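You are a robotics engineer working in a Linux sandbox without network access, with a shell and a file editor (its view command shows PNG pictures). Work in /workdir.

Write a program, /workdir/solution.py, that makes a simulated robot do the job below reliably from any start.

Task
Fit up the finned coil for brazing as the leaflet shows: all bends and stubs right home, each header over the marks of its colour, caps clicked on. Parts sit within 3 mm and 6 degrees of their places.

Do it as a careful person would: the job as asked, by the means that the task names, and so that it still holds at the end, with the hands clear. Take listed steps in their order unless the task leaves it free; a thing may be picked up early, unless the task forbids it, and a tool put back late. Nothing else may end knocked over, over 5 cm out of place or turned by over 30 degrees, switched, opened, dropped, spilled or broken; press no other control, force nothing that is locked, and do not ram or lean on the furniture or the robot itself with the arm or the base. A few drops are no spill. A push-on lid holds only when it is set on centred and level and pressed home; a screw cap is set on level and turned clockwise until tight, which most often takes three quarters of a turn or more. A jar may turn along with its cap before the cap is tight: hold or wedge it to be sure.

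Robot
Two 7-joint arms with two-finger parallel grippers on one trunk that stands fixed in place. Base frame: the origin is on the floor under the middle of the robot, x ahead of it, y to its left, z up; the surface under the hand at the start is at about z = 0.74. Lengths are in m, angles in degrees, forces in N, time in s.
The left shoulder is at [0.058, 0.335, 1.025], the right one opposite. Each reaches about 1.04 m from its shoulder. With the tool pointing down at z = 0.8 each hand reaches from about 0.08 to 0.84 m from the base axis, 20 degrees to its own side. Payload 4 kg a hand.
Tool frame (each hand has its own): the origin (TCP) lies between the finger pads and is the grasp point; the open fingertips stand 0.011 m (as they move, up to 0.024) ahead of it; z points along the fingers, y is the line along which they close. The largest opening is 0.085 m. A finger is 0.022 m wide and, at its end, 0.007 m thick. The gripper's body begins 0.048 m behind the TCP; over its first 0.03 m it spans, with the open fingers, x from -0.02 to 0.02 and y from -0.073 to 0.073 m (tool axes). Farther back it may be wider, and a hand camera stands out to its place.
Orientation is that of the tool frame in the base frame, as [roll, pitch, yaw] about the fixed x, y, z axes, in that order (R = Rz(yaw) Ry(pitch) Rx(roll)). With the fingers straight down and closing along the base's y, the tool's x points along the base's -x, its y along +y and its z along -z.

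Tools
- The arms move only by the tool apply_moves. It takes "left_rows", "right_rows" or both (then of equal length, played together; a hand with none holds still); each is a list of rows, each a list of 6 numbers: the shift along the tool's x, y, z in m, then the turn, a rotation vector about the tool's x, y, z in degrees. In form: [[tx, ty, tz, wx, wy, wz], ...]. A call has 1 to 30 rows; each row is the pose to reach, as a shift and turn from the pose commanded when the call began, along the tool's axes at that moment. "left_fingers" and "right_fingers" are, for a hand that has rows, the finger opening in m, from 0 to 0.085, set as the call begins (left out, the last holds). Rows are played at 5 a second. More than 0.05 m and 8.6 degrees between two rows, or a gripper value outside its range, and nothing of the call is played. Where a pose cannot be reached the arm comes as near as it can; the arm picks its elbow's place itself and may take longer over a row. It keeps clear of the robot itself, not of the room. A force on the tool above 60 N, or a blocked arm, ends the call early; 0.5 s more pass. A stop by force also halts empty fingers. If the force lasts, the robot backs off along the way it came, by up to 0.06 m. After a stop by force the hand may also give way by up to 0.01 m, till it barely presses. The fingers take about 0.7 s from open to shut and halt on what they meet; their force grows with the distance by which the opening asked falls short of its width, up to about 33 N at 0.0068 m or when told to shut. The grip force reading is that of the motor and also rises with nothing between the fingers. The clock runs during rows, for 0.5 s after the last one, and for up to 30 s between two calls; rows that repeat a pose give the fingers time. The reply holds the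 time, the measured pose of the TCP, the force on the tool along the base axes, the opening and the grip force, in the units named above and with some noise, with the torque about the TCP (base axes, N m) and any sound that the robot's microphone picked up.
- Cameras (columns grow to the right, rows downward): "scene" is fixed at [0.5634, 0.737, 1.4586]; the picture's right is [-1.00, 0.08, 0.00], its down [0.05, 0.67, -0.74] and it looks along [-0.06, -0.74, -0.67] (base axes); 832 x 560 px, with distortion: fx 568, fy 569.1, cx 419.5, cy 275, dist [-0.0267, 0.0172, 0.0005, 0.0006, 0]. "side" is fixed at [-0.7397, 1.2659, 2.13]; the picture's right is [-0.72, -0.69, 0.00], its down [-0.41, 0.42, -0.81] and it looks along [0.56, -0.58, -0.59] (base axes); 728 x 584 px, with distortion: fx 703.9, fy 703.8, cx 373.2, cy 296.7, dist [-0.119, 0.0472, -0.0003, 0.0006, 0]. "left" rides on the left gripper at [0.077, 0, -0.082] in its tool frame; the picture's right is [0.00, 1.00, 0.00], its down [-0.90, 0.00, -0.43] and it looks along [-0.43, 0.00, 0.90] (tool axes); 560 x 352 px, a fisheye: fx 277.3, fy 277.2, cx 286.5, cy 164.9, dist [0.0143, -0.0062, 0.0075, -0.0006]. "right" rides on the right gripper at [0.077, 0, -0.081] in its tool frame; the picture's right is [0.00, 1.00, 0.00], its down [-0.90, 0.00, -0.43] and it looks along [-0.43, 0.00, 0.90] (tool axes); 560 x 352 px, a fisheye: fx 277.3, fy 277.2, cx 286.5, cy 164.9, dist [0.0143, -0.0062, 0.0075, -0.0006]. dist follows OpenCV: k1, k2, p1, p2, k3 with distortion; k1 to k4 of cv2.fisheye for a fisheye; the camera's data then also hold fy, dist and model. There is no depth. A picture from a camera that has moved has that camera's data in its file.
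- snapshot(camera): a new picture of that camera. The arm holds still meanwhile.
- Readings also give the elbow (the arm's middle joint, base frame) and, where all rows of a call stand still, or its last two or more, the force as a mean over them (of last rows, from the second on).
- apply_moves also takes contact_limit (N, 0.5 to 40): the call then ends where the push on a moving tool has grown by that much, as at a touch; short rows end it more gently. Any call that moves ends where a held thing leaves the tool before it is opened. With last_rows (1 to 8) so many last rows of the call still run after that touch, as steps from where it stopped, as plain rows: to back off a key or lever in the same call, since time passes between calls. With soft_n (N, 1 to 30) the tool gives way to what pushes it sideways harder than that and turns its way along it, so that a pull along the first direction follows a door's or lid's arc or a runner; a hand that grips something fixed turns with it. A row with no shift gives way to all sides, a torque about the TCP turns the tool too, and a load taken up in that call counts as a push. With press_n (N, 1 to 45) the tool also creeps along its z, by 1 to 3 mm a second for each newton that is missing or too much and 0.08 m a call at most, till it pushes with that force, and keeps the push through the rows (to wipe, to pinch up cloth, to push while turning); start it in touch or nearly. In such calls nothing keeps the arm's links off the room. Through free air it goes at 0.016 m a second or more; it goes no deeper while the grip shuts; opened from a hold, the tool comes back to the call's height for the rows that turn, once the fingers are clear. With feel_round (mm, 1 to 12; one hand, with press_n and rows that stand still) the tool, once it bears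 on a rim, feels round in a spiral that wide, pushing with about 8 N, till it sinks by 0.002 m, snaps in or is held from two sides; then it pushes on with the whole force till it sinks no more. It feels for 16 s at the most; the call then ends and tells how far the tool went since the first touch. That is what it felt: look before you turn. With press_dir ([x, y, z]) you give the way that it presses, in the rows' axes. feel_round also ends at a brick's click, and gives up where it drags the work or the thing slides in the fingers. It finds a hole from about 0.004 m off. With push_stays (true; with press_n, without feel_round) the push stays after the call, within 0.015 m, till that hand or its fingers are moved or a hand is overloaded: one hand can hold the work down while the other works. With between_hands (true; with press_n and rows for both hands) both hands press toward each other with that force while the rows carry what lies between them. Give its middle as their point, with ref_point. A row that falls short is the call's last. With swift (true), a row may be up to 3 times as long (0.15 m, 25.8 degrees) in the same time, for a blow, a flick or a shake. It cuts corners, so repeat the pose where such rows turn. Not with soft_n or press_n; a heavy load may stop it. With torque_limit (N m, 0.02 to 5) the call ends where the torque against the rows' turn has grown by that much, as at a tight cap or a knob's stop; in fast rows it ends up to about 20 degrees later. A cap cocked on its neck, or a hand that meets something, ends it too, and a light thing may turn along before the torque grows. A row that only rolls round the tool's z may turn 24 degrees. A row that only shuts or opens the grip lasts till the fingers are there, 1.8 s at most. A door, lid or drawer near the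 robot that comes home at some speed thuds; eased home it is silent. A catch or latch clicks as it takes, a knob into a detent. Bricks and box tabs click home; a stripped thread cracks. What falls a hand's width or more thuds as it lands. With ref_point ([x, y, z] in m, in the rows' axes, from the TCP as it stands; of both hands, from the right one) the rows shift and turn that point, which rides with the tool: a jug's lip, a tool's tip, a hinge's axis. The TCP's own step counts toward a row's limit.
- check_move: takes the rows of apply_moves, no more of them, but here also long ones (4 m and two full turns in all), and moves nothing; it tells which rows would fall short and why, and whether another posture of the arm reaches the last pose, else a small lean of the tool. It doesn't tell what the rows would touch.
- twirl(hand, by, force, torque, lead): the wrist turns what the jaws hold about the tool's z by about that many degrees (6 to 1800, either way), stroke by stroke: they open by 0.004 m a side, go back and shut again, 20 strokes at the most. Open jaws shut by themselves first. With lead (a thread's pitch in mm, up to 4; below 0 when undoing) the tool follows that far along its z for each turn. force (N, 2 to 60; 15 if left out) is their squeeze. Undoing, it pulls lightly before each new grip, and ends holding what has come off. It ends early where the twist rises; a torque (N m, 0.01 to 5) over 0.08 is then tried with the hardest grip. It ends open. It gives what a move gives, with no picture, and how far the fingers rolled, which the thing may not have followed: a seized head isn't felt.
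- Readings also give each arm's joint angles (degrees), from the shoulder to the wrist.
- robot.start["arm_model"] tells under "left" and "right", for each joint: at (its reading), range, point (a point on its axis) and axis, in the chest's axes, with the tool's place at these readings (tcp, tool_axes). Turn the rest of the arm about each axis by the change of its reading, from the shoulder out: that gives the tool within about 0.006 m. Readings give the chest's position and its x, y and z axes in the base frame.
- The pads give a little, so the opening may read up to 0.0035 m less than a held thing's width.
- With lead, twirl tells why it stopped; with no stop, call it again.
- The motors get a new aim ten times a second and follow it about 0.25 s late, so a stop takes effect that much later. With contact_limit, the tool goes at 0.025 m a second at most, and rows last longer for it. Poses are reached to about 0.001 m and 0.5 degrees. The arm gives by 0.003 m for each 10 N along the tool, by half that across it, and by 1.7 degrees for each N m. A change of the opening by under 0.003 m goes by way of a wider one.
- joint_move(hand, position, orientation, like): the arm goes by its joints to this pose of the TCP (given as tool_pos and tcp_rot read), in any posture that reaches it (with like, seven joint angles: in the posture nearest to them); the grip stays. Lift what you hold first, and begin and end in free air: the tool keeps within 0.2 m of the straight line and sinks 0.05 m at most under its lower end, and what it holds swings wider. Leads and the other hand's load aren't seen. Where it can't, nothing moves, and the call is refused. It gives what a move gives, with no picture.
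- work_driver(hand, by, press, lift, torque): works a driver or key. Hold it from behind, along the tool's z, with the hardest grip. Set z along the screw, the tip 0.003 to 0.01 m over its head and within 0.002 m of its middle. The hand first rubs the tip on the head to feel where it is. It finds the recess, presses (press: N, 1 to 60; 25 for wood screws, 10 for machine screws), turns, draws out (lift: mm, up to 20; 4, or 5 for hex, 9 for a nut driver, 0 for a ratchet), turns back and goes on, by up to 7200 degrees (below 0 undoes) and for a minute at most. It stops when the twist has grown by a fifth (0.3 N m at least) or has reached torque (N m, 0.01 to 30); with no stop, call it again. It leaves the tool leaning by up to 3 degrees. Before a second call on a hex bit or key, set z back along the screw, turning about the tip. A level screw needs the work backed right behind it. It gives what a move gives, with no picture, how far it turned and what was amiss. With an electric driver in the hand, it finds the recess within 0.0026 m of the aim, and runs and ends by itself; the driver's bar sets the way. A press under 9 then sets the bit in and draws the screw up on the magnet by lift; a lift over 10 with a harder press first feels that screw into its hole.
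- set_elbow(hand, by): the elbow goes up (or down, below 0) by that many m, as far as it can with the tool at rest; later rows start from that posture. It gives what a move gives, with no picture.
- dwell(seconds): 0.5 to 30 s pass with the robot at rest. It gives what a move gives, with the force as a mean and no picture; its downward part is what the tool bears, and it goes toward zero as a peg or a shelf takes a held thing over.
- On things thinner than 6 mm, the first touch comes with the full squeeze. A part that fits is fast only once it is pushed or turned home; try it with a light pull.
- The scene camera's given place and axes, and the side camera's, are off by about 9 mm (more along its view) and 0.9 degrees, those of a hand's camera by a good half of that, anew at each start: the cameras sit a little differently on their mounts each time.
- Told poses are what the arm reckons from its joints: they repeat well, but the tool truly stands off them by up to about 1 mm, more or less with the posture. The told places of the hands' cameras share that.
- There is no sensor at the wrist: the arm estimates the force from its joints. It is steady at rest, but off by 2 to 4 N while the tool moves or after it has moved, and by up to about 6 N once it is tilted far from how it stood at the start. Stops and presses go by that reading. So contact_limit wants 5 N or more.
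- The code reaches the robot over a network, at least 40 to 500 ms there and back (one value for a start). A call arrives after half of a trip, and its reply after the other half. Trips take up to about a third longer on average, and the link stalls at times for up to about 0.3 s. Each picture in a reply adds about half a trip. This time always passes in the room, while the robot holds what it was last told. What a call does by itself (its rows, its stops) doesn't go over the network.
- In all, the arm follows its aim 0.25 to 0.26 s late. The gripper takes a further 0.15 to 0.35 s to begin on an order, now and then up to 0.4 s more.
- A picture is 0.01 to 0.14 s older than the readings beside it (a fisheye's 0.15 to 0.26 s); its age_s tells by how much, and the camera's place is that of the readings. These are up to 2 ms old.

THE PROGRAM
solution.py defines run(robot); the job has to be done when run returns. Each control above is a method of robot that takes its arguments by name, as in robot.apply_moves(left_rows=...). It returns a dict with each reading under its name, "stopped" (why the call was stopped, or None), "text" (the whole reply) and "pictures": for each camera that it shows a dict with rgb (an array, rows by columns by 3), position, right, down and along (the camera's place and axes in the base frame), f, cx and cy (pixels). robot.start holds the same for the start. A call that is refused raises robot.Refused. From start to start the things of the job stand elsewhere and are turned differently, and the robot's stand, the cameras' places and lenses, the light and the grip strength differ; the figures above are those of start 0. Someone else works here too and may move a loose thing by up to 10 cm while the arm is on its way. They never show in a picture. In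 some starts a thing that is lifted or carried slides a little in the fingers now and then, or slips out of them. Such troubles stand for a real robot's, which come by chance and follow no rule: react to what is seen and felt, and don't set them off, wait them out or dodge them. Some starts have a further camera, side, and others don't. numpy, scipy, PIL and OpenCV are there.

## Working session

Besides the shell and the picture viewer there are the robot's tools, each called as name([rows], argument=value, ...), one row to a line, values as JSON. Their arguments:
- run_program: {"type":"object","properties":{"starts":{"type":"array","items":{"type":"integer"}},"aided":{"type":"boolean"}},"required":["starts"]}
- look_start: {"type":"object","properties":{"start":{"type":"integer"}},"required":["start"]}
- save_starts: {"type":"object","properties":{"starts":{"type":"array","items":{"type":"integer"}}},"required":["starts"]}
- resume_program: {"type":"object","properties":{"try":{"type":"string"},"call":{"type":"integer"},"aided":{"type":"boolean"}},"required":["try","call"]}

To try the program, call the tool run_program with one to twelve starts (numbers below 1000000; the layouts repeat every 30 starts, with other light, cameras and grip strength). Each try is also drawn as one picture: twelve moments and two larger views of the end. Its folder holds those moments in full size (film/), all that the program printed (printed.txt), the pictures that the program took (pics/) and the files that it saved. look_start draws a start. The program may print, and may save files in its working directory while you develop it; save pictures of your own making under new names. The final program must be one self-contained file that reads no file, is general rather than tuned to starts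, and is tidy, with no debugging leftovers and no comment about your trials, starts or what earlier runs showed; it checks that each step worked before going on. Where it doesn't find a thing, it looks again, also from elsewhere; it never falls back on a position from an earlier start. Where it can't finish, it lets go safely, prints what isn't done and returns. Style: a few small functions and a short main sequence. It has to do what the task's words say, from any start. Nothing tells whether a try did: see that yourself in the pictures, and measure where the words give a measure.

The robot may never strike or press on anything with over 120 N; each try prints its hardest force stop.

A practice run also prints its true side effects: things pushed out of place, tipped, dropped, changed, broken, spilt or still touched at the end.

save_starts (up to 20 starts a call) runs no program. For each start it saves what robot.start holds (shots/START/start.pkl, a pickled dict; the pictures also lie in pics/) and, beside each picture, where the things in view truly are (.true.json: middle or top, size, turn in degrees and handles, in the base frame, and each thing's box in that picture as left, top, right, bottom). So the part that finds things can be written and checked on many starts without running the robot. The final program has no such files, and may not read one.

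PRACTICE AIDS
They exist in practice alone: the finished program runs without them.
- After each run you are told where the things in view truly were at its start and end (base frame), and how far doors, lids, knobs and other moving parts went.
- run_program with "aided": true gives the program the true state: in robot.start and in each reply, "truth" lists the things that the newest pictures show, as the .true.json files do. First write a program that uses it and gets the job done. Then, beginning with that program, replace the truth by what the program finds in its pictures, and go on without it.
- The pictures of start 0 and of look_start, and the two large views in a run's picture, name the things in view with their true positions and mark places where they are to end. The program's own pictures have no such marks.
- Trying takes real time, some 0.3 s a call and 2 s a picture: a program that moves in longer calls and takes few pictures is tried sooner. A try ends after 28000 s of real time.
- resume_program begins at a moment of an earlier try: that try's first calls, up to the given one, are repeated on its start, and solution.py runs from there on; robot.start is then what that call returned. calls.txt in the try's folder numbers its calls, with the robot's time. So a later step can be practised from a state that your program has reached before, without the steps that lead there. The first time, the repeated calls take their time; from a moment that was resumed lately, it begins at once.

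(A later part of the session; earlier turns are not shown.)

```bash
cd /workdir && cat src/e_arm.py src/f_plan.py
```

```text
# ---------------------------------------------------------------- moving

HOVER, BACK_OFF = 0.055, frame(-0.03 * UP)


class Terrain:
    """How high things stand over each cell of the bench, widened by a small and by a generous margin, and the wall's y."""
    LOW, CELL, SHAPE = np.array([0.0, -0.9]), 0.002, (600, 900)

    def __init__(self, ground, wall, solids=()):
        self.heights, self.wall = np.full(self.SHAPE, ground, np.float32), wall
        for points in solids:
            np.maximum.at(self.heights, self.cells(points), np.float32(points[:, 2]))
        self.tight, self.loose = (cv2.dilate(self.heights, cv2.getStructuringElement(cv2.MORPH_ELLIPSE, (n, n))) for n in (5, 13))

    @classmethod
    def cells(cls, points):
        cells = np.clip(((points[..., :2] - cls.LOW) / cls.CELL).round().astype(int), 0, np.subtract(cls.SHAPE, 1))
        return cells[..., 0], cells[..., 1]

    def clearances(self, poses, points):
        """How far points that ride on each pose stay over things, with the small and with the generous margin."""
        points = carry(poses, points)
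        return [(points[..., 2] - heights[self.cells(points)]).min(-1) for heights in (self.tight, self.loose)]

    def leeway(self, poses, points):
        """How far they stay off the wall, and off the window sill that stands out of it."""
        points = carry(poses, points)
        return (points[..., 1] - self.wall - 0.01 - 0.04 * ramp(points[..., 2], 1.04, 1.08)).min(-1)


def downwards(x, y, z, heading):
    """The tool pose with the fingers straight down."""
    return frame((x, y, z)) @ turn('z', heading) @ DOWN


class Arm:
    """One arm. It travels by its joints with the elbow up, which keeps the elbow off the wall."""
    UPPER, FORE, HAND = 0.4208, 0.3143, 0.31

    def __init__(self, robot, name, side):
        self.robot, self.name, self.side = robot, name, side
        self.shoulder, self.rest = np.array([0.058, 0.335 * side, 1.025]), downwards(0.28, 0.36 * side, 1.1, 120 * side)
        self.mount, self.gain = np.zeros(6), np.ones(3)
        self.load, self.source, self.shut, self.clicked = None, None, False, False
        self.read(robot.start)

    def read(self, reply):
        """Takes in a reply. Returns whether its call was stopped."""
        self.pose = frame(reply[f'{self.name}_tool_pos']) @ turn('xyz', reply[f'{self.name}_tcp_rot'])
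        self.opening = reply[f'{self.name}_grip_width']
        self.clicked |= 'snap' in str(reply.get('heard'))
        return bool(reply['stopped'])

    def play(self, poses, fingers=None, **options):
        if fingers is not None:
            options[f'{self.name}_fingers'] = float(fingers)
        rows = [(untwist(np.linalg.inv(self.pose) @ pose) * np.repeat((1, 180 / np.pi), 3)).tolist() for pose in poses]
        return self.read(self.robot.apply_moves(**{f'{self.name}_rows': rows}, **options))

    def move(self, pose, step=0.035, **options):
        """Goes to the pose in a straight line."""
        way = np.r_[pose[:3, 3] - self.pose[:3, 3], untwist(pose @ np.linalg.inv(self.pose))[3:]]
        count = min(int(max(np.linalg.norm(way[:3]) / step, np.linalg.norm(way[3:]) / np.radians(7.5))) + 1, 30)
        return self.play([nudged(self.pose, way * (i + 1) / count) for i in range(count)], **options)

    def settle(self, pose):
        """Goes to a pose close by as exactly as it can."""
        for _ in range(4):
            if self.move(pose) or (abs(untwist(np.linalg.inv(pose) @ self.pose)) < np.repeat((0.0005, 0.007), 3)).all():
                return

    def hop(self, pose):
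        """Goes to the pose by the joints."""
        like = np.insert(self.joints(pose) * (-self.side, 1, 1, self.side, 1, self.side), 2, 0)
        angles = Rotation.from_matrix(pose[:3, :3]).as_euler('xyz', degrees=True)
        return self.read(self.robot.joint_move(hand=self.name, position=pose[:3, 3].tolist(), orientation=angles.tolist(), like=like.tolist()))

    def grip(self, opening):
        self.shut = opening == 0
        self.play([self.pose], opening)

    def release(self):
        """Opens, backs away along the fingers and rises."""
        self.grip(min(self.opening + GAP, 0.085))
        self.load, back = None, self.pose @ BACK_OFF
        self.play([self.pose @ frame(-0.012 * UP), back, back, raised(back, 0.012), raised(back, 0.03)])

    def lower(self, pose, force):
        """Comes straight down towards the pose until it bears on something. Returns how high over the pose that is."""
        if self.pose[2, 3] < pose[2, 3] + 0.04:
            self.move(raised(self.pose, pose[2, 3] + 0.04 - self.pose[2, 3]), 0.01)
        self.settle(raised(pose, 0.04))
        self.move(raised(pose, -0.015), 0.003, contact_limit=force)
        return self.pose[2, 3] - pose[2, 3]

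    def look(self):
        return View(self.robot.snapshot(camera=self.name)['pictures'][self.name], self.pose, self.opening, self.mount, self.gain)

    def joints(self, poses):
        """For each tool pose: the shoulder's swing and lift, the elbow's fold, and the wrist's sway, bend and roll."""
        x, y, z = np.moveaxis(poses[..., :3, 3] - self.HAND * poses[..., :3, 2] - self.shoulder, -1, 0)
        fold = np.arccos(np.clip((x * x + y * y + z * z - self.UPPER ** 2 - self.FORE ** 2) / (2 * self.UPPER * self.FORE), -1, 1))
        swing = np.arctan2(y, x)
        lift = np.arctan2(np.hypot(x, y), z) - np.arctan2(self.FORE * np.sin(fold), self.UPPER + self.FORE * np.cos(fold))
        hinge = np.stack([-np.sin(swing), np.cos(swing), 0 * swing], -1)
        forearm = np.cross(hinge, UP) * np.sin(lift + fold)[..., None] + UP * np.cos(lift + fold)[..., None]
        wrist = np.stack([np.cross(hinge, forearm), hinge, forearm], -2) @ poses[..., :3, :3]
        sway, roll = np.arctan2(wrist[..., 1, 2], wrist[..., 0, 2]), np.arctan2(-wrist[..., 2, 1], wrist[..., 2, 0])
        return np.degrees(np.stack([swing, lift, fold, sway, np.arccos(np.clip(wrist[..., 2, 2], -1, 1)), roll], -1))

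    def tool_pose(self, swing, lift, fold, sway, bend, roll):
        return (frame(self.shoulder) @ turn('ZY', (swing, lift)) @ frame(self.UPPER * UP) @ turn('y', fold) @ frame(self.FORE * UP)
                @ turn('ZYZ', (sway, bend, roll + 180)) @ frame(self.HAND * UP))

    def strain(self, poses, slack=0):
        """What it costs the arm to take each pose; infinite where it can't. slack widens its joints' ranges."""
        angles = self.joints(poses)
        apart = np.linalg.norm(poses[..., :2, 3] - 0.15 * poses[..., :2, 2] - self.rest[:2, 3] * (1, -1), axis=-1) > 0.24
        able = apart & ((angles + slack > (-90, -15, 19, -100, 15, -166)) & (angles - slack < (90, 90, 139, 100, 111, 166))).all(-1)
        cost = 1.5 * ramp(angles[..., 2], 50, 19) + 2 * ramp(abs(angles[..., 5]), 120, 166) + ramp(abs(angles[..., 3]), 30, 100)
        return np.where(able, cost + 12 * ramp(poses[..., 2, 2], -0.65, -0.3), np.inf)

    def route(self, goal, terrain, opening):
        """Stations that lead over everything, from above the tool to above the goal; None if there are none.

        Where the plain way is out of reach, it passes closer to things, by shorter hops, and then with the arm drawn in.
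        """
        start, end, points = self.joints(self.pose), self.joints(goal), gripper_points(round(max(self.opening, opening), 3))
        if self.load:
            points = np.r_[points, carry(self.load.pose, self.load.kind.skin[::3])]
        for margin, stride, pull in ((1, 4, 0), (1, 4, 0.4), (0, 1, 0), (0, 1, 0.4), (0, 1, 0.8)):
            hops = int(((abs(end - start) / (3, 3, 4, 5, 5, 15)).max() + 10 * pull) / stride) + 1
            along = np.linspace(0, 1, hops * stride + 1)[:, None]
            angles = start + (end - start) * along
            angles[:, 1:5] += ((10, 95, 0, 75) - angles[:, 1:5]) * pull * np.sin(np.pi * along)
            poses = np.array([self.tool_pose(*row) for row in angles])
            leeway = terrain.leeway(poses, points)
            poses[1:-1, 1, 3] += ndimage.maximum_filter1d(min(0.02, leeway[0], leeway[-1]) - leeway, 2 * stride + 1)[1:-1].clip(0)
            need = ndimage.maximum_filter1d(poses[:, 2, 3] + 0.03 - terrain.clearances(poses, points)[margin], 2 * stride + 1)
            poses[:, 2, 3] = np.maximum(poses[:, 2, 3], np.minimum(np.maximum.accumulate(need), np.maximum.accumulate(need[::-1])[::-1]))
            if np.isfinite(self.strain(poses[1:], 4)).all() and self.joints(poses[0])[2] > 10:
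                return poses[::stride]
        return None

    def travel(self, goal, terrain, opening=None):
        """Lifts, goes over everything and comes down to the goal."""
        stations = self.route(goal, terrain, opening or 0)
        if stations is None:
            raise Trouble(f'the {self.name} arm has no clear way')
        stopped = self.move(stations[0], fingers=opening) or any(map(self.hop, stations[1:])) or self.move(goal)
        if stopped or np.linalg.norm(self.pose[:3, 3] - goal[:3, 3]) > 0.015:
            raise Trouble(f'the {self.name} arm was held up, or lost its load', self.pose[:3, 3])


# ---------------------------------------------------------------- planning

Move = collections.namedtuple('Move', 'cost arm part start grasp width goal direct')
NO_MOVE = Move(np.inf, *[None] * 7)


def tool_costs(arms, tools, width, terrain, give=0.003):
    """What it costs each arm to come down to each tool pose with open fingers; infinite where it can't.

    The hand may seem to sink into things by up to give. Wide fingers also need room on their way in.
    """
    costs = np.array([arm.strain(tools) + arm.strain(raised(tools, HOVER)) for arm in arms])
    able, points = np.isfinite(costs).any(0), gripper_points(round(width + GAP, 3))
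    if width > 0.03:
        points = np.r_[points, gripper_points(0.03, True) - 0.005 * UP]
    (tight, loose), leeway = terrain.clearances(tools[able], points), terrain.leeway(raised(tools[able] @ BACK_OFF, 0.03), points[::5])
    costs[:, able] += np.where((tight > -give) & (leeway > 0), 3000 * (0.001 - tight).clip(0) + 3 * (loose < 0), np.inf)
    return costs


def stage_costs(arms, stages, grasps, terrain, whim, give=0.003):
    """The costs by stage, arm, grasp and pose; a stage is a choice of poses for the part. whim varies them from try to try."""
    return np.stack([tool_costs(arms, stages @ grasp, width, terrain, give) + cost + whim * np.random.random()
                     for grasp, width, cost in grasps], 1).transpose(2, 0, 1, 3)


def first_move(arms, part, stages, grasps, costs):
    """The first move of the cheapest way from the first stage to the second, maybe by others."""
    legs = costs.min(3)[:, None] + costs.min(3) + 8
    total, ahead = dijkstra(legs.min((2, 3)), indices=1, return_predecessors=True)
    if np.isinf(total[0]):
        return NO_MOVE
    arm, grasp = np.unravel_index(legs[0, ahead[0]].argmin(), legs.shape[2:])
    start, end = (stages[i, costs[i, arm, grasp].argmin()] for i in (0, ahead[0]))
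    return Move(total[0], arms[arm], part, start, *grasps[grasp][:2], end, ahead[0] == 1)


def plan(arms, part, goal, terrain, spots=(), whim=0):
    """The first move towards the goal. The part may be set down on one of the spots, to be gripped anew.

    A grip that closes along the line of its two feet lets it swivel, so that is a poor one to fit it with.
    """
    kind = part.kind
    stages = np.array([part.pose, goal, *kind.rests(spots)])[:, None] @ kind.twins
    costs = stage_costs(arms, stages, kind.grasps, terrain, whim)
    costs[1] += [[15 * abs(grasp[0, 1])] for grasp, _, _ in kind.grasps]
    return first_move(arms, part, stages, kind.grasps, costs)


def pinches_from_above(part, whim):
    """Yields sets of grasps that close level on a stretch of the part as it lies, from any side. One that is aslant turns it."""
    kind = part.kind
    for core, heading, aside in itertools.product(kind.cores[1::3], range(0, 360, 30), (0, -0.007, 0.007)):
        heading += bearing(part.pose[:3, :3] @ core[3:6]) + whim * np.random.uniform(-3, 3)
        place = np.linalg.inv(part.pose) @ frame(carry(part.pose, core[:3])[0]) @ turn('z', heading) @ frame((aside, 0, 0))
        x, y, _ = carry(np.linalg.inv(place), kind.skin).T
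        spans = [y[(abs(x) < 0.011) & (abs(y) < reach)] for reach in (0.025, 0.07)]
        for width, middle in {(round(np.ptp(span), 3), (span.min() + span.max()) / 2) for span in spans}:
            cost = 30 * np.linalg.norm(core[:3] - kind.heart) + 300 * abs(aside) + 200 * min(width - 2 * core[6], 0.03)
            if width + GAP < 0.085:
                yield [(place @ grasp, *rest) for grasp, *rest in pinches((0, middle, 0), 'y', width, (0.006, 0.002), cost=cost)]


def plan_rescue(arms, part, terrain, spots, whim):
    """A move that pinches the part wherever the hand has room, and brings it to one of the spots as it lies."""
    kind, options = part.kind, []
    for grasps in pinches_from_above(part, whim):
        poses, widths, costs = map(np.array, zip(*grasps))
        costs += tool_costs(arms, part.pose @ poses, widths[0], terrain, 0.012).min(0) + whim * np.random.random(len(costs))
        options += [option for option in zip(costs, grasps) if np.isfinite(option[0])]
    options.sort(key=lambda option: option[0])
    grasps = kind.usable([grasp for _, grasp in options[:200]], np.outer((0, 0.015, 0.03), part.pose[2, :3]))[:60]
    if not grasps:
        return NO_MOVE
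    goals = [frame((*spot, 0)) @ kind.lowered(turn('z', yaw) @ part.pose, BENCH) for spot in spots for yaw in range(0, 360, 45)]
    stages = np.array([[part.pose] * len(goals), goals])
    return first_move(arms, part, stages, grasps, stage_costs(arms, stages, grasps, terrain, whim, 0.012))._replace(direct=False)
```

```bash
cd /workdir && cat src/g_job.py src/z_dev.py; cat build.sh sub.py off.py zz_probe.py zz_drop.py
```

```text
# ---------------------------------------------------------------- the job

# Where the right hand looks from (x, y, heading); the left one mirrors it.
SURVEY = ((0.25, -0.08, -60), (0.28, -0.28, -60), (0.45, -0.30, -60), (0.50, -0.05, -20), (0.60, -0.10, -120), (0.45, -0.30, -120),
          (0.65, -0.20, -150), (0.65, -0.30, -195), (0.55, 0.0, -210), (0.60, -0.30, -245), (0.45, -0.30, -270), (0.32, -0.15, -190))
# The shifts with which a part is tried again on its seat.
PROBES = (0 * UP, *0.0025 * ring(UP, 6), *0.0047 * ring(UP, 10), 0 * UP)
# How often the bench is looked over with the same number of parts fitted, before the job is given up.
PATIENCE = 10


def feel_in(arm, home):
    """Lowers the held part onto its seat. Returns whether it has sunk past the rims.

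    A part that stops high may have missed or may have slid in the fingers, so the rims' height is then felt with the part itself.
    """
    height = arm.lower(home, 10)
    if height < SOCKET_DEPTH / 2 or arm.clicked:
        return True
    sunk = max(height, arm.lower(home @ frame((0, 0.008, 0)), 8)) - SOCKET_DEPTH / 2
    if any(arm.lower(frame(shift) @ home, 10) < sunk or arm.clicked for shift in PROBES):
        return True
    arm.play([arm.pose] * 4, press_n=12, press_dir=(-arm.pose[2, :3]).tolist(), feel_round=11)
    return arm.pose[2, 3] - home[2, 3] < sunk or arm.clicked


def push_home(arm, kind):
    """Pushes the gripped part right down. Returns whether that is done, which for a cap takes a click."""
    for force in (20, 32):
        arm.move(raised(arm.pose, -force / 1000), 0.002, contact_limit=force)
        if kind.colour == COPPER or arm.clicked:
            return True
    return False


class Job:
    """What is known of the bench, and the steps that work on it. whim grows with each trouble and varies the next try."""

    def __init__(self, robot):
        self.arms = Arm(robot, 'right', -1), Arm(robot, 'left', 1)
        self.ground, self.wall, self.bare = 1.0, -0.45, np.zeros((0, 2))
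        self.coil, self.boxes, self.parts, self.whim = None, [], [], 0

    @property
    def filled(self):
        return [part.seat for part in self.parts if part.seat]

    @property
    def empty(self):
        return [seat for seat in SEATS if seat not in self.filled]

    def in_seat(self, seat):
        return Part(seat.kind, self.coil @ seat.pose, seat, sure=True)

    def covered(self, part):
        return any(other.covers(part) for other in self.parts)

    def terrain(self, but=None):
        if self.coil is None:
            return Terrain(self.ground, self.wall)
        solids = [carry(part.pose, part.kind.skin) for part in self.parts if part is not but]
        return Terrain(self.ground, self.wall, [carry(self.coil, COIL_TOP), *solids])

    def screened(self, views, but=None):
        """The views, blind wherever something known shows."""
        known = [Part(SOCKETS, self.coil)] + [part for part in self.parts if part is not but]
        return [view.past(self.boxes, known) for view in views]

    def stand_by(self):
        """Takes both arms from wherever they stand, high over the bench, to their resting places."""
        for arm in self.arms:
            arm.move(raised(arm.pose, 1.12 - arm.pose[2, 3]))
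            arm.hop(arm.rest)

    def park(self, but=None):
        for arm in self.arms:
            if arm is not but and np.linalg.norm(arm.pose - arm.rest) > 0.05:
                arm.travel(arm.rest, self.terrain(), 0.085)

    def look_from(self, arm, choices):
        """Yields a view for each list of poses, from the first of them that the arm can take."""
        self.park(but=arm)
        terrain = self.terrain()
        for poses in map(np.array, choices):
            poses[:, 2, 3] += np.maximum(0, 0.03 - terrain.clearances(poses, gripper_points(0.085))[1])
            able = np.isfinite(arm.strain(poses, 3)) & (poses[:, 2, 3] < 1.1) & (terrain.leeway(poses, gripper_points(0.085)) > 0)
            for pose in poses[able]:
                if arm.route(pose, terrain, 0.085) is not None:
                    arm.travel(pose, terrain, 0.085)
                    yield arm.look()
                    break

    def look_round(self, point):
        """Views of a point from all sides."""
        leans = sorted(itertools.product((0, -15, 15, -30, 30), repeat=2), key=np.linalg.norm)
        return list(self.look_from(self.arms[int(point[1] > 0)], [
            [frame(point) @ turn('xy', lean) @ downwards(0, 0, 0.105, heading) @ frame((0.045, 0, 0)) @ turn('y', -18) for lean in leans]
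            for heading in np.arange(36, 360, 72) + self.whim * np.random.uniform(-9, 9)]))

    def survey(self, place=None):
        """Looks over the whole bench, and closely at the place, and finds everything anew."""
        views = []
        if self.coil is None:
            self.stand_by()
        for arm in self.arms:
            stops = SURVEY + np.random.uniform(-1, 1, (len(SURVEY), 3)) * (0.02, 0.02, 10) * min(self.whim, 2)
            views += self.look_from(arm, [[downwards(x, y, 1.05, heading)] for x, y, heading in stops * (1, -arm.side, -arm.side)])
        if place is not None:
            views += self.look_round(np.r_[place[:2], RIMS])
        self.find_work(views)
        self.check_seats([view.past(self.boxes) for view in views])
        wanted = collections.Counter(seat.kind for seat in SEATS) - collections.Counter(part.kind for part in self.parts)
        for top, thorough in ((PLATE, False), (RIMS + 0.1, True)):
            if wanted.total():
                self.parts += find_parts(self.screened(views), wanted, (*AREA[0], BENCH), (*AREA[1], top), thorough)
        self.map_ground(self.screened(views))

    def find_work(self, views):
        coil = find_coil(views)
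        if self.coil is None:
            calibrate(views, coil)
        self.coil = fit(close_to(views, coil[:2, 3], 0.3), assembly(*self.filled), coil, FLAT, (8, 6, 4, 3, 3))[0]
        self.boxes = [(self.coil, *COIL_BOX)]
        self.boxes.append((find_leaflet([view.past(self.boxes) for view in views]), *LEAFLET_BOX))

    def home_share(self, views, seat):
        """The share of a part's outline that shows in the seat; none if the part stands off it."""
        pose, others = self.coil @ seat.pose, assembly(*[other for other in self.filled if other is not seat])
        views = [view.among(others, self.coil) for view in close_to(views, pose[:2, 3], 0.3)]
        found, share = fit(views, seat.kind, pose, SEATED, (5, 3, 3))
        return share if seat.kind.gap(pose, found) < 0.004 else 0

    def check_seats(self, views):
        """Keeps the fitted parts that are still home, and notes a part that has fallen into the next seat."""
        self.parts = [self.in_seat(seat) for seat in self.filled]
        for part in self.parts[::-1]:
            if not self.covered(part) and self.home_share(views, part.seat) < 0.35:
                self.parts.remove(part)
        self.parts += [Part(seat.kind, self.coil @ seat.pose, sure=True) for seat in self.empty[:1] if self.home_share(views, seat) > 0.65]

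    def map_ground(self, views):
        """Maps the trays, the leaflet, the wall, and spots that are sure to lie on the bench."""
        trays, leaflet = list(find_trays(views)), carry(self.boxes[1][0], LEAFLET_ROOM)
        known = np.vstack([*trays, carry(self.coil, COIL_TOP), leaflet[leaflet[:, 2] < TRAY]])[:, :2]
        self.wall = find_wall(views, min(known[:, 1].min() - 0.02, -0.42))
        self.ground = Terrain(BENCH, self.wall, [*trays, leaflet]).heights
        self.bare = fill((known[:, 0].min() + 0.04, self.wall + 0.12), known.max(0) - 0.05, 0.01)

    def free_spots(self, part):
        """Spots of the bench, well apart, with room for the part; two in easy reach of each arm."""
        room = ndimage.distance_transform_edt(self.terrain(but=part).heights < BENCH + 0.001)[Terrain.cells(self.bare)] * Terrain.CELL
        roomy, spots = room > np.linalg.norm((part.kind.skin - part.kind.heart)[:, :2], axis=1).max() + 0.006, []
        comfort = 10 * np.minimum(room, (self.bare[:, 1] - self.wall) / 2).clip(0, 0.1) + 0.1 * self.whim * np.random.random(len(room))
        for arm in self.arms * 2:
            worth = 2 * roomy + comfort - ramp(np.linalg.norm(self.bare - arm.shoulder[:2], axis=1), 0.58, 0.72)
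            spots.append(self.bare[(worth - sum(np.linalg.norm(self.bare - spot, axis=1) < 0.12 for spot in spots)).argmax()])
        return spots

    def inspect(self, part):
        """Finds a loose part anew from close by."""
        views = self.screened(self.look_round(part.heart), but=part)
        low = np.maximum(part.heart - 0.09, (-1, -1, BENCH))
        found = list(find_parts(views, collections.Counter([part.kind]), low, part.heart + (0.09, 0.09, 0.06), True))
        if not found:
            raise Trouble(f'a {part.kind.name} is not where it was', part.heart)
        part.pose, part.sure = found[0].pose, True

    def plan_for(self, part, seat):
        """The first move of the part to the seat or, failing that, to a free spot."""
        if not part.sure:
            self.inspect(part)
        goal, terrain, spots = self.coil @ seat.pose, self.terrain(but=part), self.free_spots(part)
        if part.kind is seat.kind and not part.seat:
            for stops, limit in (((), 24), (spots, 120)):
                move = plan(self.arms, part, goal, terrain, stops, self.whim)
                if move.cost < limit:
                    return move
        return plan_rescue(self.arms, part, terrain, spots, self.whim)

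    def choose(self, seat):
        """The next move towards filling the seat. Parts astray on the coil go first; what is in a part's way is moved aside."""
        goal, loose = self.coil @ seat.pose, [part for part in self.parts if not part.seat]
        parts = [part for part in loose if part.heart[2] > PLATE] or [part for part in loose if part.kind is seat.kind]
        if not parts:
            raise Trouble(f'no loose {seat.kind.name} is in sight', self.coil[:2, 3] + np.random.uniform(-0.22, 0.22, 2))
        first = min(parts, key=lambda part: (self.covered(part), plan(self.arms, part, goal, self.terrain(but=part)).cost))
        movable = loose + [part for part in self.parts if part.seat and part.kind.colour == COPPER and not self.covered(part)]
        distance = {part: np.linalg.norm(part.heart - first.heart) for part in movable}
        for part in sorted((p for p in movable if distance[p] < 0.1), key=lambda p: (self.covered(p), not p.covers(first), distance[p])):
            move = self.plan_for(part, seat)
            if np.isfinite(move.cost):
                return move
        raise Trouble(f'no grip leads the {first.kind.name} to its place', first.heart)

    def take_hold(self, move):
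        """Grips the part where it lies. Returns it, with its pose in the tool's frame."""
        arm, part = move.arm, move.part
        self.park(but=arm)
        closing = (move.start @ move.grasp)[:3, 1]
        back = unit(UP - closing[2] * closing)
        arm.travel(frame(HOVER * back) @ move.start @ move.grasp, self.terrain(), move.width + GAP)
        pose, share = fit(self.screened([arm.look()], but=part), part.kind, move.start, NEAR, (8, 5, 3, 3))
        if share < (0.25 if part.kind is STUB else 0.45) or part.kind.gap(pose, move.start) > 0.006:
            raise Trouble(f'a {part.kind.name} is not where it was', part.heart)
        pose = pose if share > 0.45 else move.start
        arm.settle(frame(0.035 * back) @ pose @ move.grasp)
        arm.move(pose @ move.grasp, 0.005, contact_limit=8)
        arm.grip(0)
        if not (move.width if move.direct else 0.016) - 0.0035 < arm.opening < move.width + 0.006:
            raise Trouble(f'the fingers missed the {part.kind.name}', part.heart)
        held = Part(part.kind, np.linalg.inv(arm.pose) @ pose)
        held.pose[1, 3], arm.source, arm.clicked = np.linalg.inv(move.grasp)[1, 3], arm.pose, False
        return held

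    def present(self, move, held):
        """Lifts the held part and carries it over its goal. Returns the tool's pose at that goal."""
        arm, width, tool = move.arm, move.arm.opening, move.goal @ np.linalg.inv(held.pose)
        if arm.move(raised(arm.pose, 0.016), 0.004, contact_limit=14):
            raise Trouble(f'the {held.kind.name} does not come up', move.part.heart)
        self.parts.remove(move.part)
        arm.load = held
        arm.travel(raised(tool, HOVER), self.terrain())
        if arm.opening < width - 0.0035:
            raise Trouble(f'the {held.kind.name} slipped out', move.goal[:3, 3])
        return tool

    def set_down(self, arm, tool):
        arm.lower(tool, 6)
        self.parts.append(Part(arm.load.kind, arm.pose @ arm.load.pose))
        arm.release()

    def put_aside(self, arm):
        """Sets the held part down on a free spot, upright if it can, or else back where it was taken from."""
        kind, terrain = arm.load.kind, self.terrain()
        stops = (np.array(kind.rests(self.free_spots(arm.load)))[:, None] @ kind.twins).reshape(-1, 4, 4)
        tools = stops @ np.linalg.inv(arm.load.pose)
        costs = tool_costs([arm], tools, arm.opening, terrain)[0] + 5 * tools[:, 2, 2] - 5 * abs(stops[:, 2, 2])
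        tools = tools[np.argsort(costs)[:np.isfinite(costs).sum()]]
        tool = next((tool for tool in tools[:40] if arm.route(raised(tool, HOVER), terrain, 0) is not None), arm.source)
        arm.travel(raised(tool, HOVER), terrain)
        self.set_down(arm, tool)

    def insert(self, arm, home):
        """Takes a last look at the coil, puts the held part in and pushes it home."""
        kind, view = arm.load.kind, arm.look().past(parts=[Part(arm.load.kind, arm.pose @ arm.load.pose)])
        coil, share = fit([view], assembly(*self.filled), self.coil, STEADY, (8, 5, 3, 3))
        if share < 0.3:
            raise Trouble('the coil is not where it was')
        if not (feel_in(arm, coil @ np.linalg.inv(self.coil) @ home) and push_home(arm, kind)):
            raise Trouble(f'the {kind.name} does not go home', home[:3, 3])

    def fill_next(self):
        """Fills the first empty seat, by way of as many moves as that takes."""
        for _ in range(8):
            seat = self.empty[0]
            move = self.choose(seat)
            held = self.take_hold(move)
            if not move.direct:
                self.set_down(move.arm, self.present(move, held))
                continue
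            if seat.kind.gap(move.goal, move.start) < 0.003:
                push_home(move.arm, seat.kind)
                self.parts.remove(move.part)
            else:
                self.insert(move.arm, self.present(move, held))
            self.parts.append(self.in_seat(seat))
            return move.arm.release()
        raise Trouble(f'the {seat.kind.name} does not come to rest as it should')

    def let_go(self):
        """Empties both hands."""
        for arm in self.arms:
            if arm.load and arm.opening > 0.005:
                self.put_aside(arm)
            elif arm.shut:
                arm.release()


def run(robot):
    job, place, rounds = Job(robot), None, collections.Counter()
    while rounds[len(job.filled)] < PATIENCE:
        rounds[len(job.filled)] += 1
        try:
            job.let_go()
            job.survey(place)
            if not job.empty:
                break
            for _ in job.empty:
                job.fill_next()
            place = None
        except (Trouble, robot.Refused) as trouble:
            print('Looking again:', trouble)
            place, job.whim = getattr(trouble, 'place', None), min(job.whim + 1, 4)
    with contextlib.suppress(Trouble, robot.Refused):
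        job.let_go()
        job.park()
    missing = collections.Counter(seat.kind.name for seat in job.empty)
    print(f'Not fitted: {dict(missing)}' if missing else 'All parts are home.')


# ---- dev logging
import pickle as _pk, time as _time, traceback as _tb
np.set_printoptions(suppress=True,linewidth=200)
_LOG=[]; _EV=[]; _T0=_time.time(); _OUT=open('dev.txt','w')
def _p(*a): print(*a,file=_OUT,flush=True)
def _tag():
    return '/'.join(f.name for f in _tb.extract_stack() if f.name in ('survey','inspect','look_round','take_hold','present','insert','set_down','let_go','home_share'))
_look=Arm.look
def _mylook(self):
    v=_look(self); v.n=len(_LOG); p=dict(v.lens); p['rgb']=cv2.imencode('.png',p['rgb'])[1]
    _LOG.append((_tag(),self.name,self.pose.copy(),self.opening,p,self.mount,self.gain)); return v
Arm.look=_mylook
_fit=fit
def fit(views,shape,pose,spread,*a,**k):
    P,sh=_fit(views,shape,pose,spread,*a,**k); t=_tag(); who=_tb.extract_stack()[-2].name
    if who in ('take_hold','insert','home_share','find_work'):
        d=np.r_[(P-pose)[:3,3]*1e3,np.degrees(untwist(P@np.linalg.inv(pose))[3:])]
        n=getattr(shape,'name','coil'); _EV.append((who,n,[v.n for v in views],pose,P,sh))
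        _p(f'   {who} {n} v{views[0].n if len(views)==1 else "*"} share {sh:.2f} d',np.round(d,1),f'gap {shape.gap(pose,P)*1e3:.1f}' if n!='coil' else '')
    return P,sh
_read=Arm.read
def _myread(self,r):
    out=_read(self,r); who=[f.name for f in _tb.extract_stack()]
    if r.get('stopped') and 'lower' not in who or r.get('heard') or who[-3] in('feel_in','grip') or who[-4]=='push_home':
        _p('     ',r['time_s'],'/'.join(w for w in who if w in('take_hold','present','push_home','insert','set_down','let_go','feel_in','grip','release','settle','travel')),np.round(self.pose[:3,3],4),'F',r[self.name+'_ft_force'],'w',self.opening,(r.get('stopped') or '')[8:75],r.get('heard') or '')
    _ELB.append(r[self.name+'_elbow'][1]); _CALLS.append((r['time_s'],self.name,self.pose,r[self.name+'_joint angles'],r[self.name+'_elbow'],self.opening,_tag(),who[-2],r.get('truth'),(r[self.name+'_ft_force'],(r.get('stopped') or '')[:90])))
    return out
_ELB=[]; _CALLS=[]; _TRUTH={}
Arm.read=_myread
_choose=Job.choose
def _mychoose(self,seat):
    m=_choose(self,seat); st,en=[np.degrees(np.arccos(-(q@m.grasp)[2,2].clip(-1,1))) for q in (m.start,m.goal)]
    _p(f'seat {SEATS.index(seat)} {m.part.kind.name}{" FITTED" if m.part.seat else ""} {m.arm.name} cost {m.cost:.1f} direct {m.direct} from',np.round(m.start[:3,3],4),f'lean {np.degrees(np.arccos(np.clip(m.start[2,2],-1,1))):.0f} tool lean {st:.0f}/{en:.0f} w {m.width:.3f} home z {(m.goal@m.grasp)[2,3]:.4f} real {_time.time()-_T0:.0f}')
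    return m
Job.choose=_mychoose
_survey=Job.survey
def _mysurvey(self,spot=None):
    n=len(_LOG); _survey(self,spot); self.loose=[p for p in self.parts if not p.seat]
    _EV.append(('survey',list(range(n,len(_LOG))),self.coil,self.boxes,[(p.kind.name,p.pose) for p in self.loose],[SEATS.index(s) for s in self.filled]))
    _p(f'SURVEY v{n}-{len(_LOG)-1} filled {len(self.filled)} loose {len(self.loose)} real {_time.time()-_T0:.0f}',[(p.kind.name,np.round(p.pose[:3,3],3).tolist(),round(np.degrees(np.arccos(np.clip(p.pose[2,2],-1,1))))) for p in self.loose if p.pose[2,2]<.999 or len(self.loose)<4 or not p.sure])
Job.survey=_mysurvey
_inspect=Job.inspect
def _myinspect(self,part):
    n=len(_LOG); P=part.pose; _inspect(self,part); _EV.append(('inspect',part.kind.name,list(range(n,len(_LOG))),P,part.pose,0))
    _p(f'   inspect {part.kind.name} v{n}-{len(_LOG)-1} lean',*[round(np.degrees(np.arccos(np.clip(q[2,2],-1,1)))) for q in (P,part.pose)],f'gap {part.kind.gap(P,part.pose)*1e3:.1f}')
Job.inspect=_myinspect
_lower=Arm.lower
def _mylower(self,pose,force):
    h=_lower(self,pose,force); _p(f'   lower {_tag()} {h*1e3:.1f} off',np.round((self.pose-pose)[:2,3]*1e3,1)); return h
Arm.lower=_mylower
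_ti=Trouble.__init__
_TR=[]
class _Stop(Exception): pass
def _myti(self,m,spot=None):
    _ti(self,m,spot); _p('TROUBLE',m,spot,'after v',len(_LOG)-1); _TR.append(m)
    if len(_TR)>=4 and len(set(_TR[-4:]))==1 and 'lost' not in m: raise _Stop(m)
Trouble.__init__=_myti
_run=run
def run(robot):
    _snap=robot.snapshot
    def snap(**k):
        r=_snap(**k); _TRUTH[len(_LOG)]=r.get('truth'); return r
    robot.snapshot=snap
    try: _run(robot)
    except _Stop as e: print('DEV STOP',e)
    finally:
        _pk.dump((_LOG,_EV,_CALLS,_TRUTH),open('log.pkl','wb')); print(f'views {len(_LOG)} real {_time.time()-_T0:.0f} cpu {_time.process_time():.0f} mem {__import__("resource").getrusage(0).ru_maxrss//1024} elbow {min(_ELB):.2f}')
#!/bin/bash
cat "$@" > /workdir/solution.py
def sub(f,a,b):
    f='/workdir/src/'+f+'.py'; s=open(f).read(); assert s.count(a)==1,(f,a,s.count(a)); open(f,'w').write(s.replace(a,b))
import pickle,glob,sys,time,os
import numpy as np
from tools import truth,save
exec(''.join(open(f).read() for f in sorted(glob.glob('/workdir/src/[a-y]_*.py'))))
Part.spot=property(lambda p:p.heart[:2])
np.set_printoptions(precision=3,suppress=True,linewidth=220)
def survey(s):
    L=pickle.load(open(f'/workdir/sv/{s}.pkl','rb')); M={h:(np.zeros(6),np.ones(3)) for h in ('right','left')}
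    return [View(p,T,w,*M[h]) for h,T,w,p in L],M
STARTS=sorted(int(os.path.basename(f)[:-4]) for f in glob.glob('/workdir/sv/*.pkl'))
def yaw(T): return np.degrees(np.arctan2(T[1,0],T[0,0]))
def calibrated(s):
    V,M=survey(s); f=f'/workdir/tmp/cal{s}.pkl'
    if not os.path.exists(f):
        T=find_coil(V); calibrate(V,T); T=fit(close_to(V,T[:2,3],.4),SOCKETS,T,FLAT)[0]; Lf=find_leaflet([v.past([(T,*COIL_BOX)]) for v in V]); pickle.dump((T,Lf,M),open(f,'wb'))
        return V,T,Lf
    T,Lf,M0=pickle.load(open(f,'rb'))
    for h in M: M[h][0][:]=M0[h][0]; M[h][1][:]=M0[h][1]
    for v in V: v.develop()
    return V,T,Lf
def tilt(T): return np.degrees(np.arccos(np.clip(T[2,2],-1,1)))
def drawbox(im,v,T,lo,hi,col=(0,255,0),k=1):
    c=lattice(*zip(lo,hi))
    for a,b in itertools.combinations(c,2):
        if (a!=b).sum()==1:
            P=carry(T,np.linspace(a,b,20)); uv=v.pixels(P)
            cv2.polylines(im,[(uv*k).round().astype(np.int32)],False,col,1)
def drawshape(im,v,kind,T,col=(0,255,0),k=1,o=(0,0),screens=()):
    P=outline(v,kind,T,2)[0]
    if len(P):
        for q in (v.pixels(P)-o+.5)*k-.5: cv2.circle(im,tuple(q.round().astype(int)),0,col,-1)
def true_parts(s):
    out=[]
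    for t in truth(s)[1:]:
        k=[k for k in KINDS if t['name'].startswith(k.name)]
        if k and t['tilt']==0:
            k=k[0]; out.append((k,frame(t['centre'])@turn('z',t['yaw'])@frame((0,0,-(0.031 if k is STUB else 0.027)))))
    return out
KN={k.name:k for k in KINDS}
def found(s): return [Part(KN[n],P) for n,P in pickle.load(open(f'/workdir/tmp/parts{s}.pkl','rb'))]
def crop(v,kind,P,size=200,what='rgb',draw=True,span=None):
    uv=v.pixels(carry(P,kind.skin)); c=(uv.max(0)+uv.min(0))/2; k=min(8,0.85*size/np.ptp(uv,axis=0).max()) if span is None else span
    o=c-size/2/k
    src=np.clip(v.lens['rgb']*1.3,0,255).astype(np.uint8) if what=='rgb' else (np.clip(np.dstack([v.colours[...,0]+v.colours[...,1],v.colours[...,0]*.8,v.colours[...,2]]),0,1)*255).astype(np.uint8)
    im=cv2.warpAffine(src,np.array([[k,0,k*(.5-o[0])-.5],[0,k,k*(.5-o[1])-.5]]),(size,size),flags=cv2.INTER_CUBIC)
    if draw:
        X,n,off,w=outline(v,kind,P,3)
        for q,ww,of in zip((v.pixels(X)-o+.5)*k-.5,w,off): cv2.circle(im,tuple(q.round().astype(int)),0,(0,255,0) if ww>.5 and abs(of)<1.2 else (255,0,255),-1)
    return im
def bestviews(V,kind,P,n):
    c=carry(P,kind.heart)[0]
    V=[v for v in V if v.sees(carry(P,kind.skin[::20]))[0].mean()>.8]
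    return sorted(V,key=lambda v:np.linalg.norm(v.camera[:3,3]-c))[:n]
def sheet(rows,name='a'):
    w=max(len(r) for r in rows); save(name,np.vstack([np.hstack(r+[r[0]*0]*(w-len(r))) for r in rows if r]))
def runlog(name):
    L,E=pickle.load(open(f'/workdir/runs/{name}/log.pkl','rb'))[:2]; V=[]
    class Lazy:
        def __len__(s): return len(L)
        def __getitem__(s,i):
            if isinstance(i,list): return [s[j] for j in i]
            tag,h,T,w,p,m,g=L[i]; p=dict(p); p['rgb']=cv2.imdecode(p['rgb'],1); v=View(p,T,w,m,g); v.tag=tag; v.name=h; return v
    return Lazy(),E
class R0: start=__import__('tools').load(0)
def job_at(name,k=-1):
    """Job as after the k-th survey of a run (ground from that survey's views)."""
    V,E=runlog(name); e=[e for e in E if e[0]=='survey'][k]; J=Job(R0); J.coil,J.boxes=e[2],e[3]
    J.parts=[J.in_seat(SEATS[i]) for i in e[5]]+[Part(KN[n],P,sure=True) for n,P in e[4]]
    f=f'/workdir/tmp/g_{name}_{e[1][0]}.pkl'
    if os.path.exists(f): J.ground,J.bare,J.wall=pickle.load(open(f,'rb'))
    else:
        J.map_ground(J.screened(V[e[1]])); pickle.dump((J.ground,J.bare,J.wall),open(f,'wb'))
    for a in J.arms: a.pose=a.rest
    return J,V,E
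def calls(name): return pickle.load(open(f'/workdir/runs/{name}/log.pkl','rb'))[2]


def run(robot):
    arm = Arm(robot, 'right', -1)
    home = arm.pose.copy(); home[:3, 3] = (0.3899, -0.1136, 0.8877)
    ims = []
    def shot(t):
        arm.settle(raised(home, 0.04))
        rgb = robot.snapshot(camera='right')['pictures']['right']['rgb']
        im = cv2.resize(rgb[130:300, 240:330], None, fx=2.4, fy=2.4, interpolation=cv2.INTER_CUBIC); cv2.putText(im, t, (2, 14), 0, .5, (255, 255, 0), 1); ims.append(im)
    shot('start')
    for name, goal, f in [('home', home, 10), ('rim', home @ frame((0, 0.008, 0)), 8)] + [(f'p{i}', frame(s) @ home, 10) for i, s in enumerate(PROBES[:9])]:
        h = arm.lower(goal, f); print(name, np.round((goal - home)[:2, 3] * 1e3, 1), round(h * 1e3, 1)); shot(f'{name} {h*1e3:.1f}')
    cv2.imwrite('probe.png', np.vstack([np.hstack(ims[:6]), np.hstack(ims[6:])])[..., ::-1])

# ---- dev only: open the fingers on the way now and then, to practise picking dropped parts up again
_RS=None; _DROP=[None,0]
_pick=Job.take_hold
def _mypick(self,move):
    global _RS
    held=_pick(self,move)
    if _RS is None: _RS=np.random.RandomState(int(abs(self.coil[0,3])*1e8)%100000)
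    p={'short bend':.16,'long bend':.25,'stub':.3}.get(move.part.kind.name,.35)
    _DROP[0]=_RS.randint(0,7) if _RS.rand()<p and _DROP[1]<7 else None
    return held
Job.take_hold=_mypick
def _fall(arm):
    _DROP[:]=None,_DROP[1]+1; _p('DROP',arm.load.kind.name,'at',np.round(arm.pose[:3,3],3)); arm.play([arm.pose]*3,min(.085,arm.opening+.025)); arm.play([arm.pose]*3,0); return True
_hop=Arm.hop
def _myhop(self,pose):
    if self.load and _DROP[0] is not None:
        _DROP[0]-=1
        if _DROP[0]<0: return _fall(self)
    return _hop(self,pose)
Arm.hop=_myhop
_present=Job.present
def _mypresent(self,move,held):
    t=_present(self,move,held)
    if _DROP[0] is not None and _DROP[0]<2: _fall(move.arm); raise Trouble('dropped',move.goal[:3,3])
    _DROP[0]=None
    return t
Job.present=_mypresent
```

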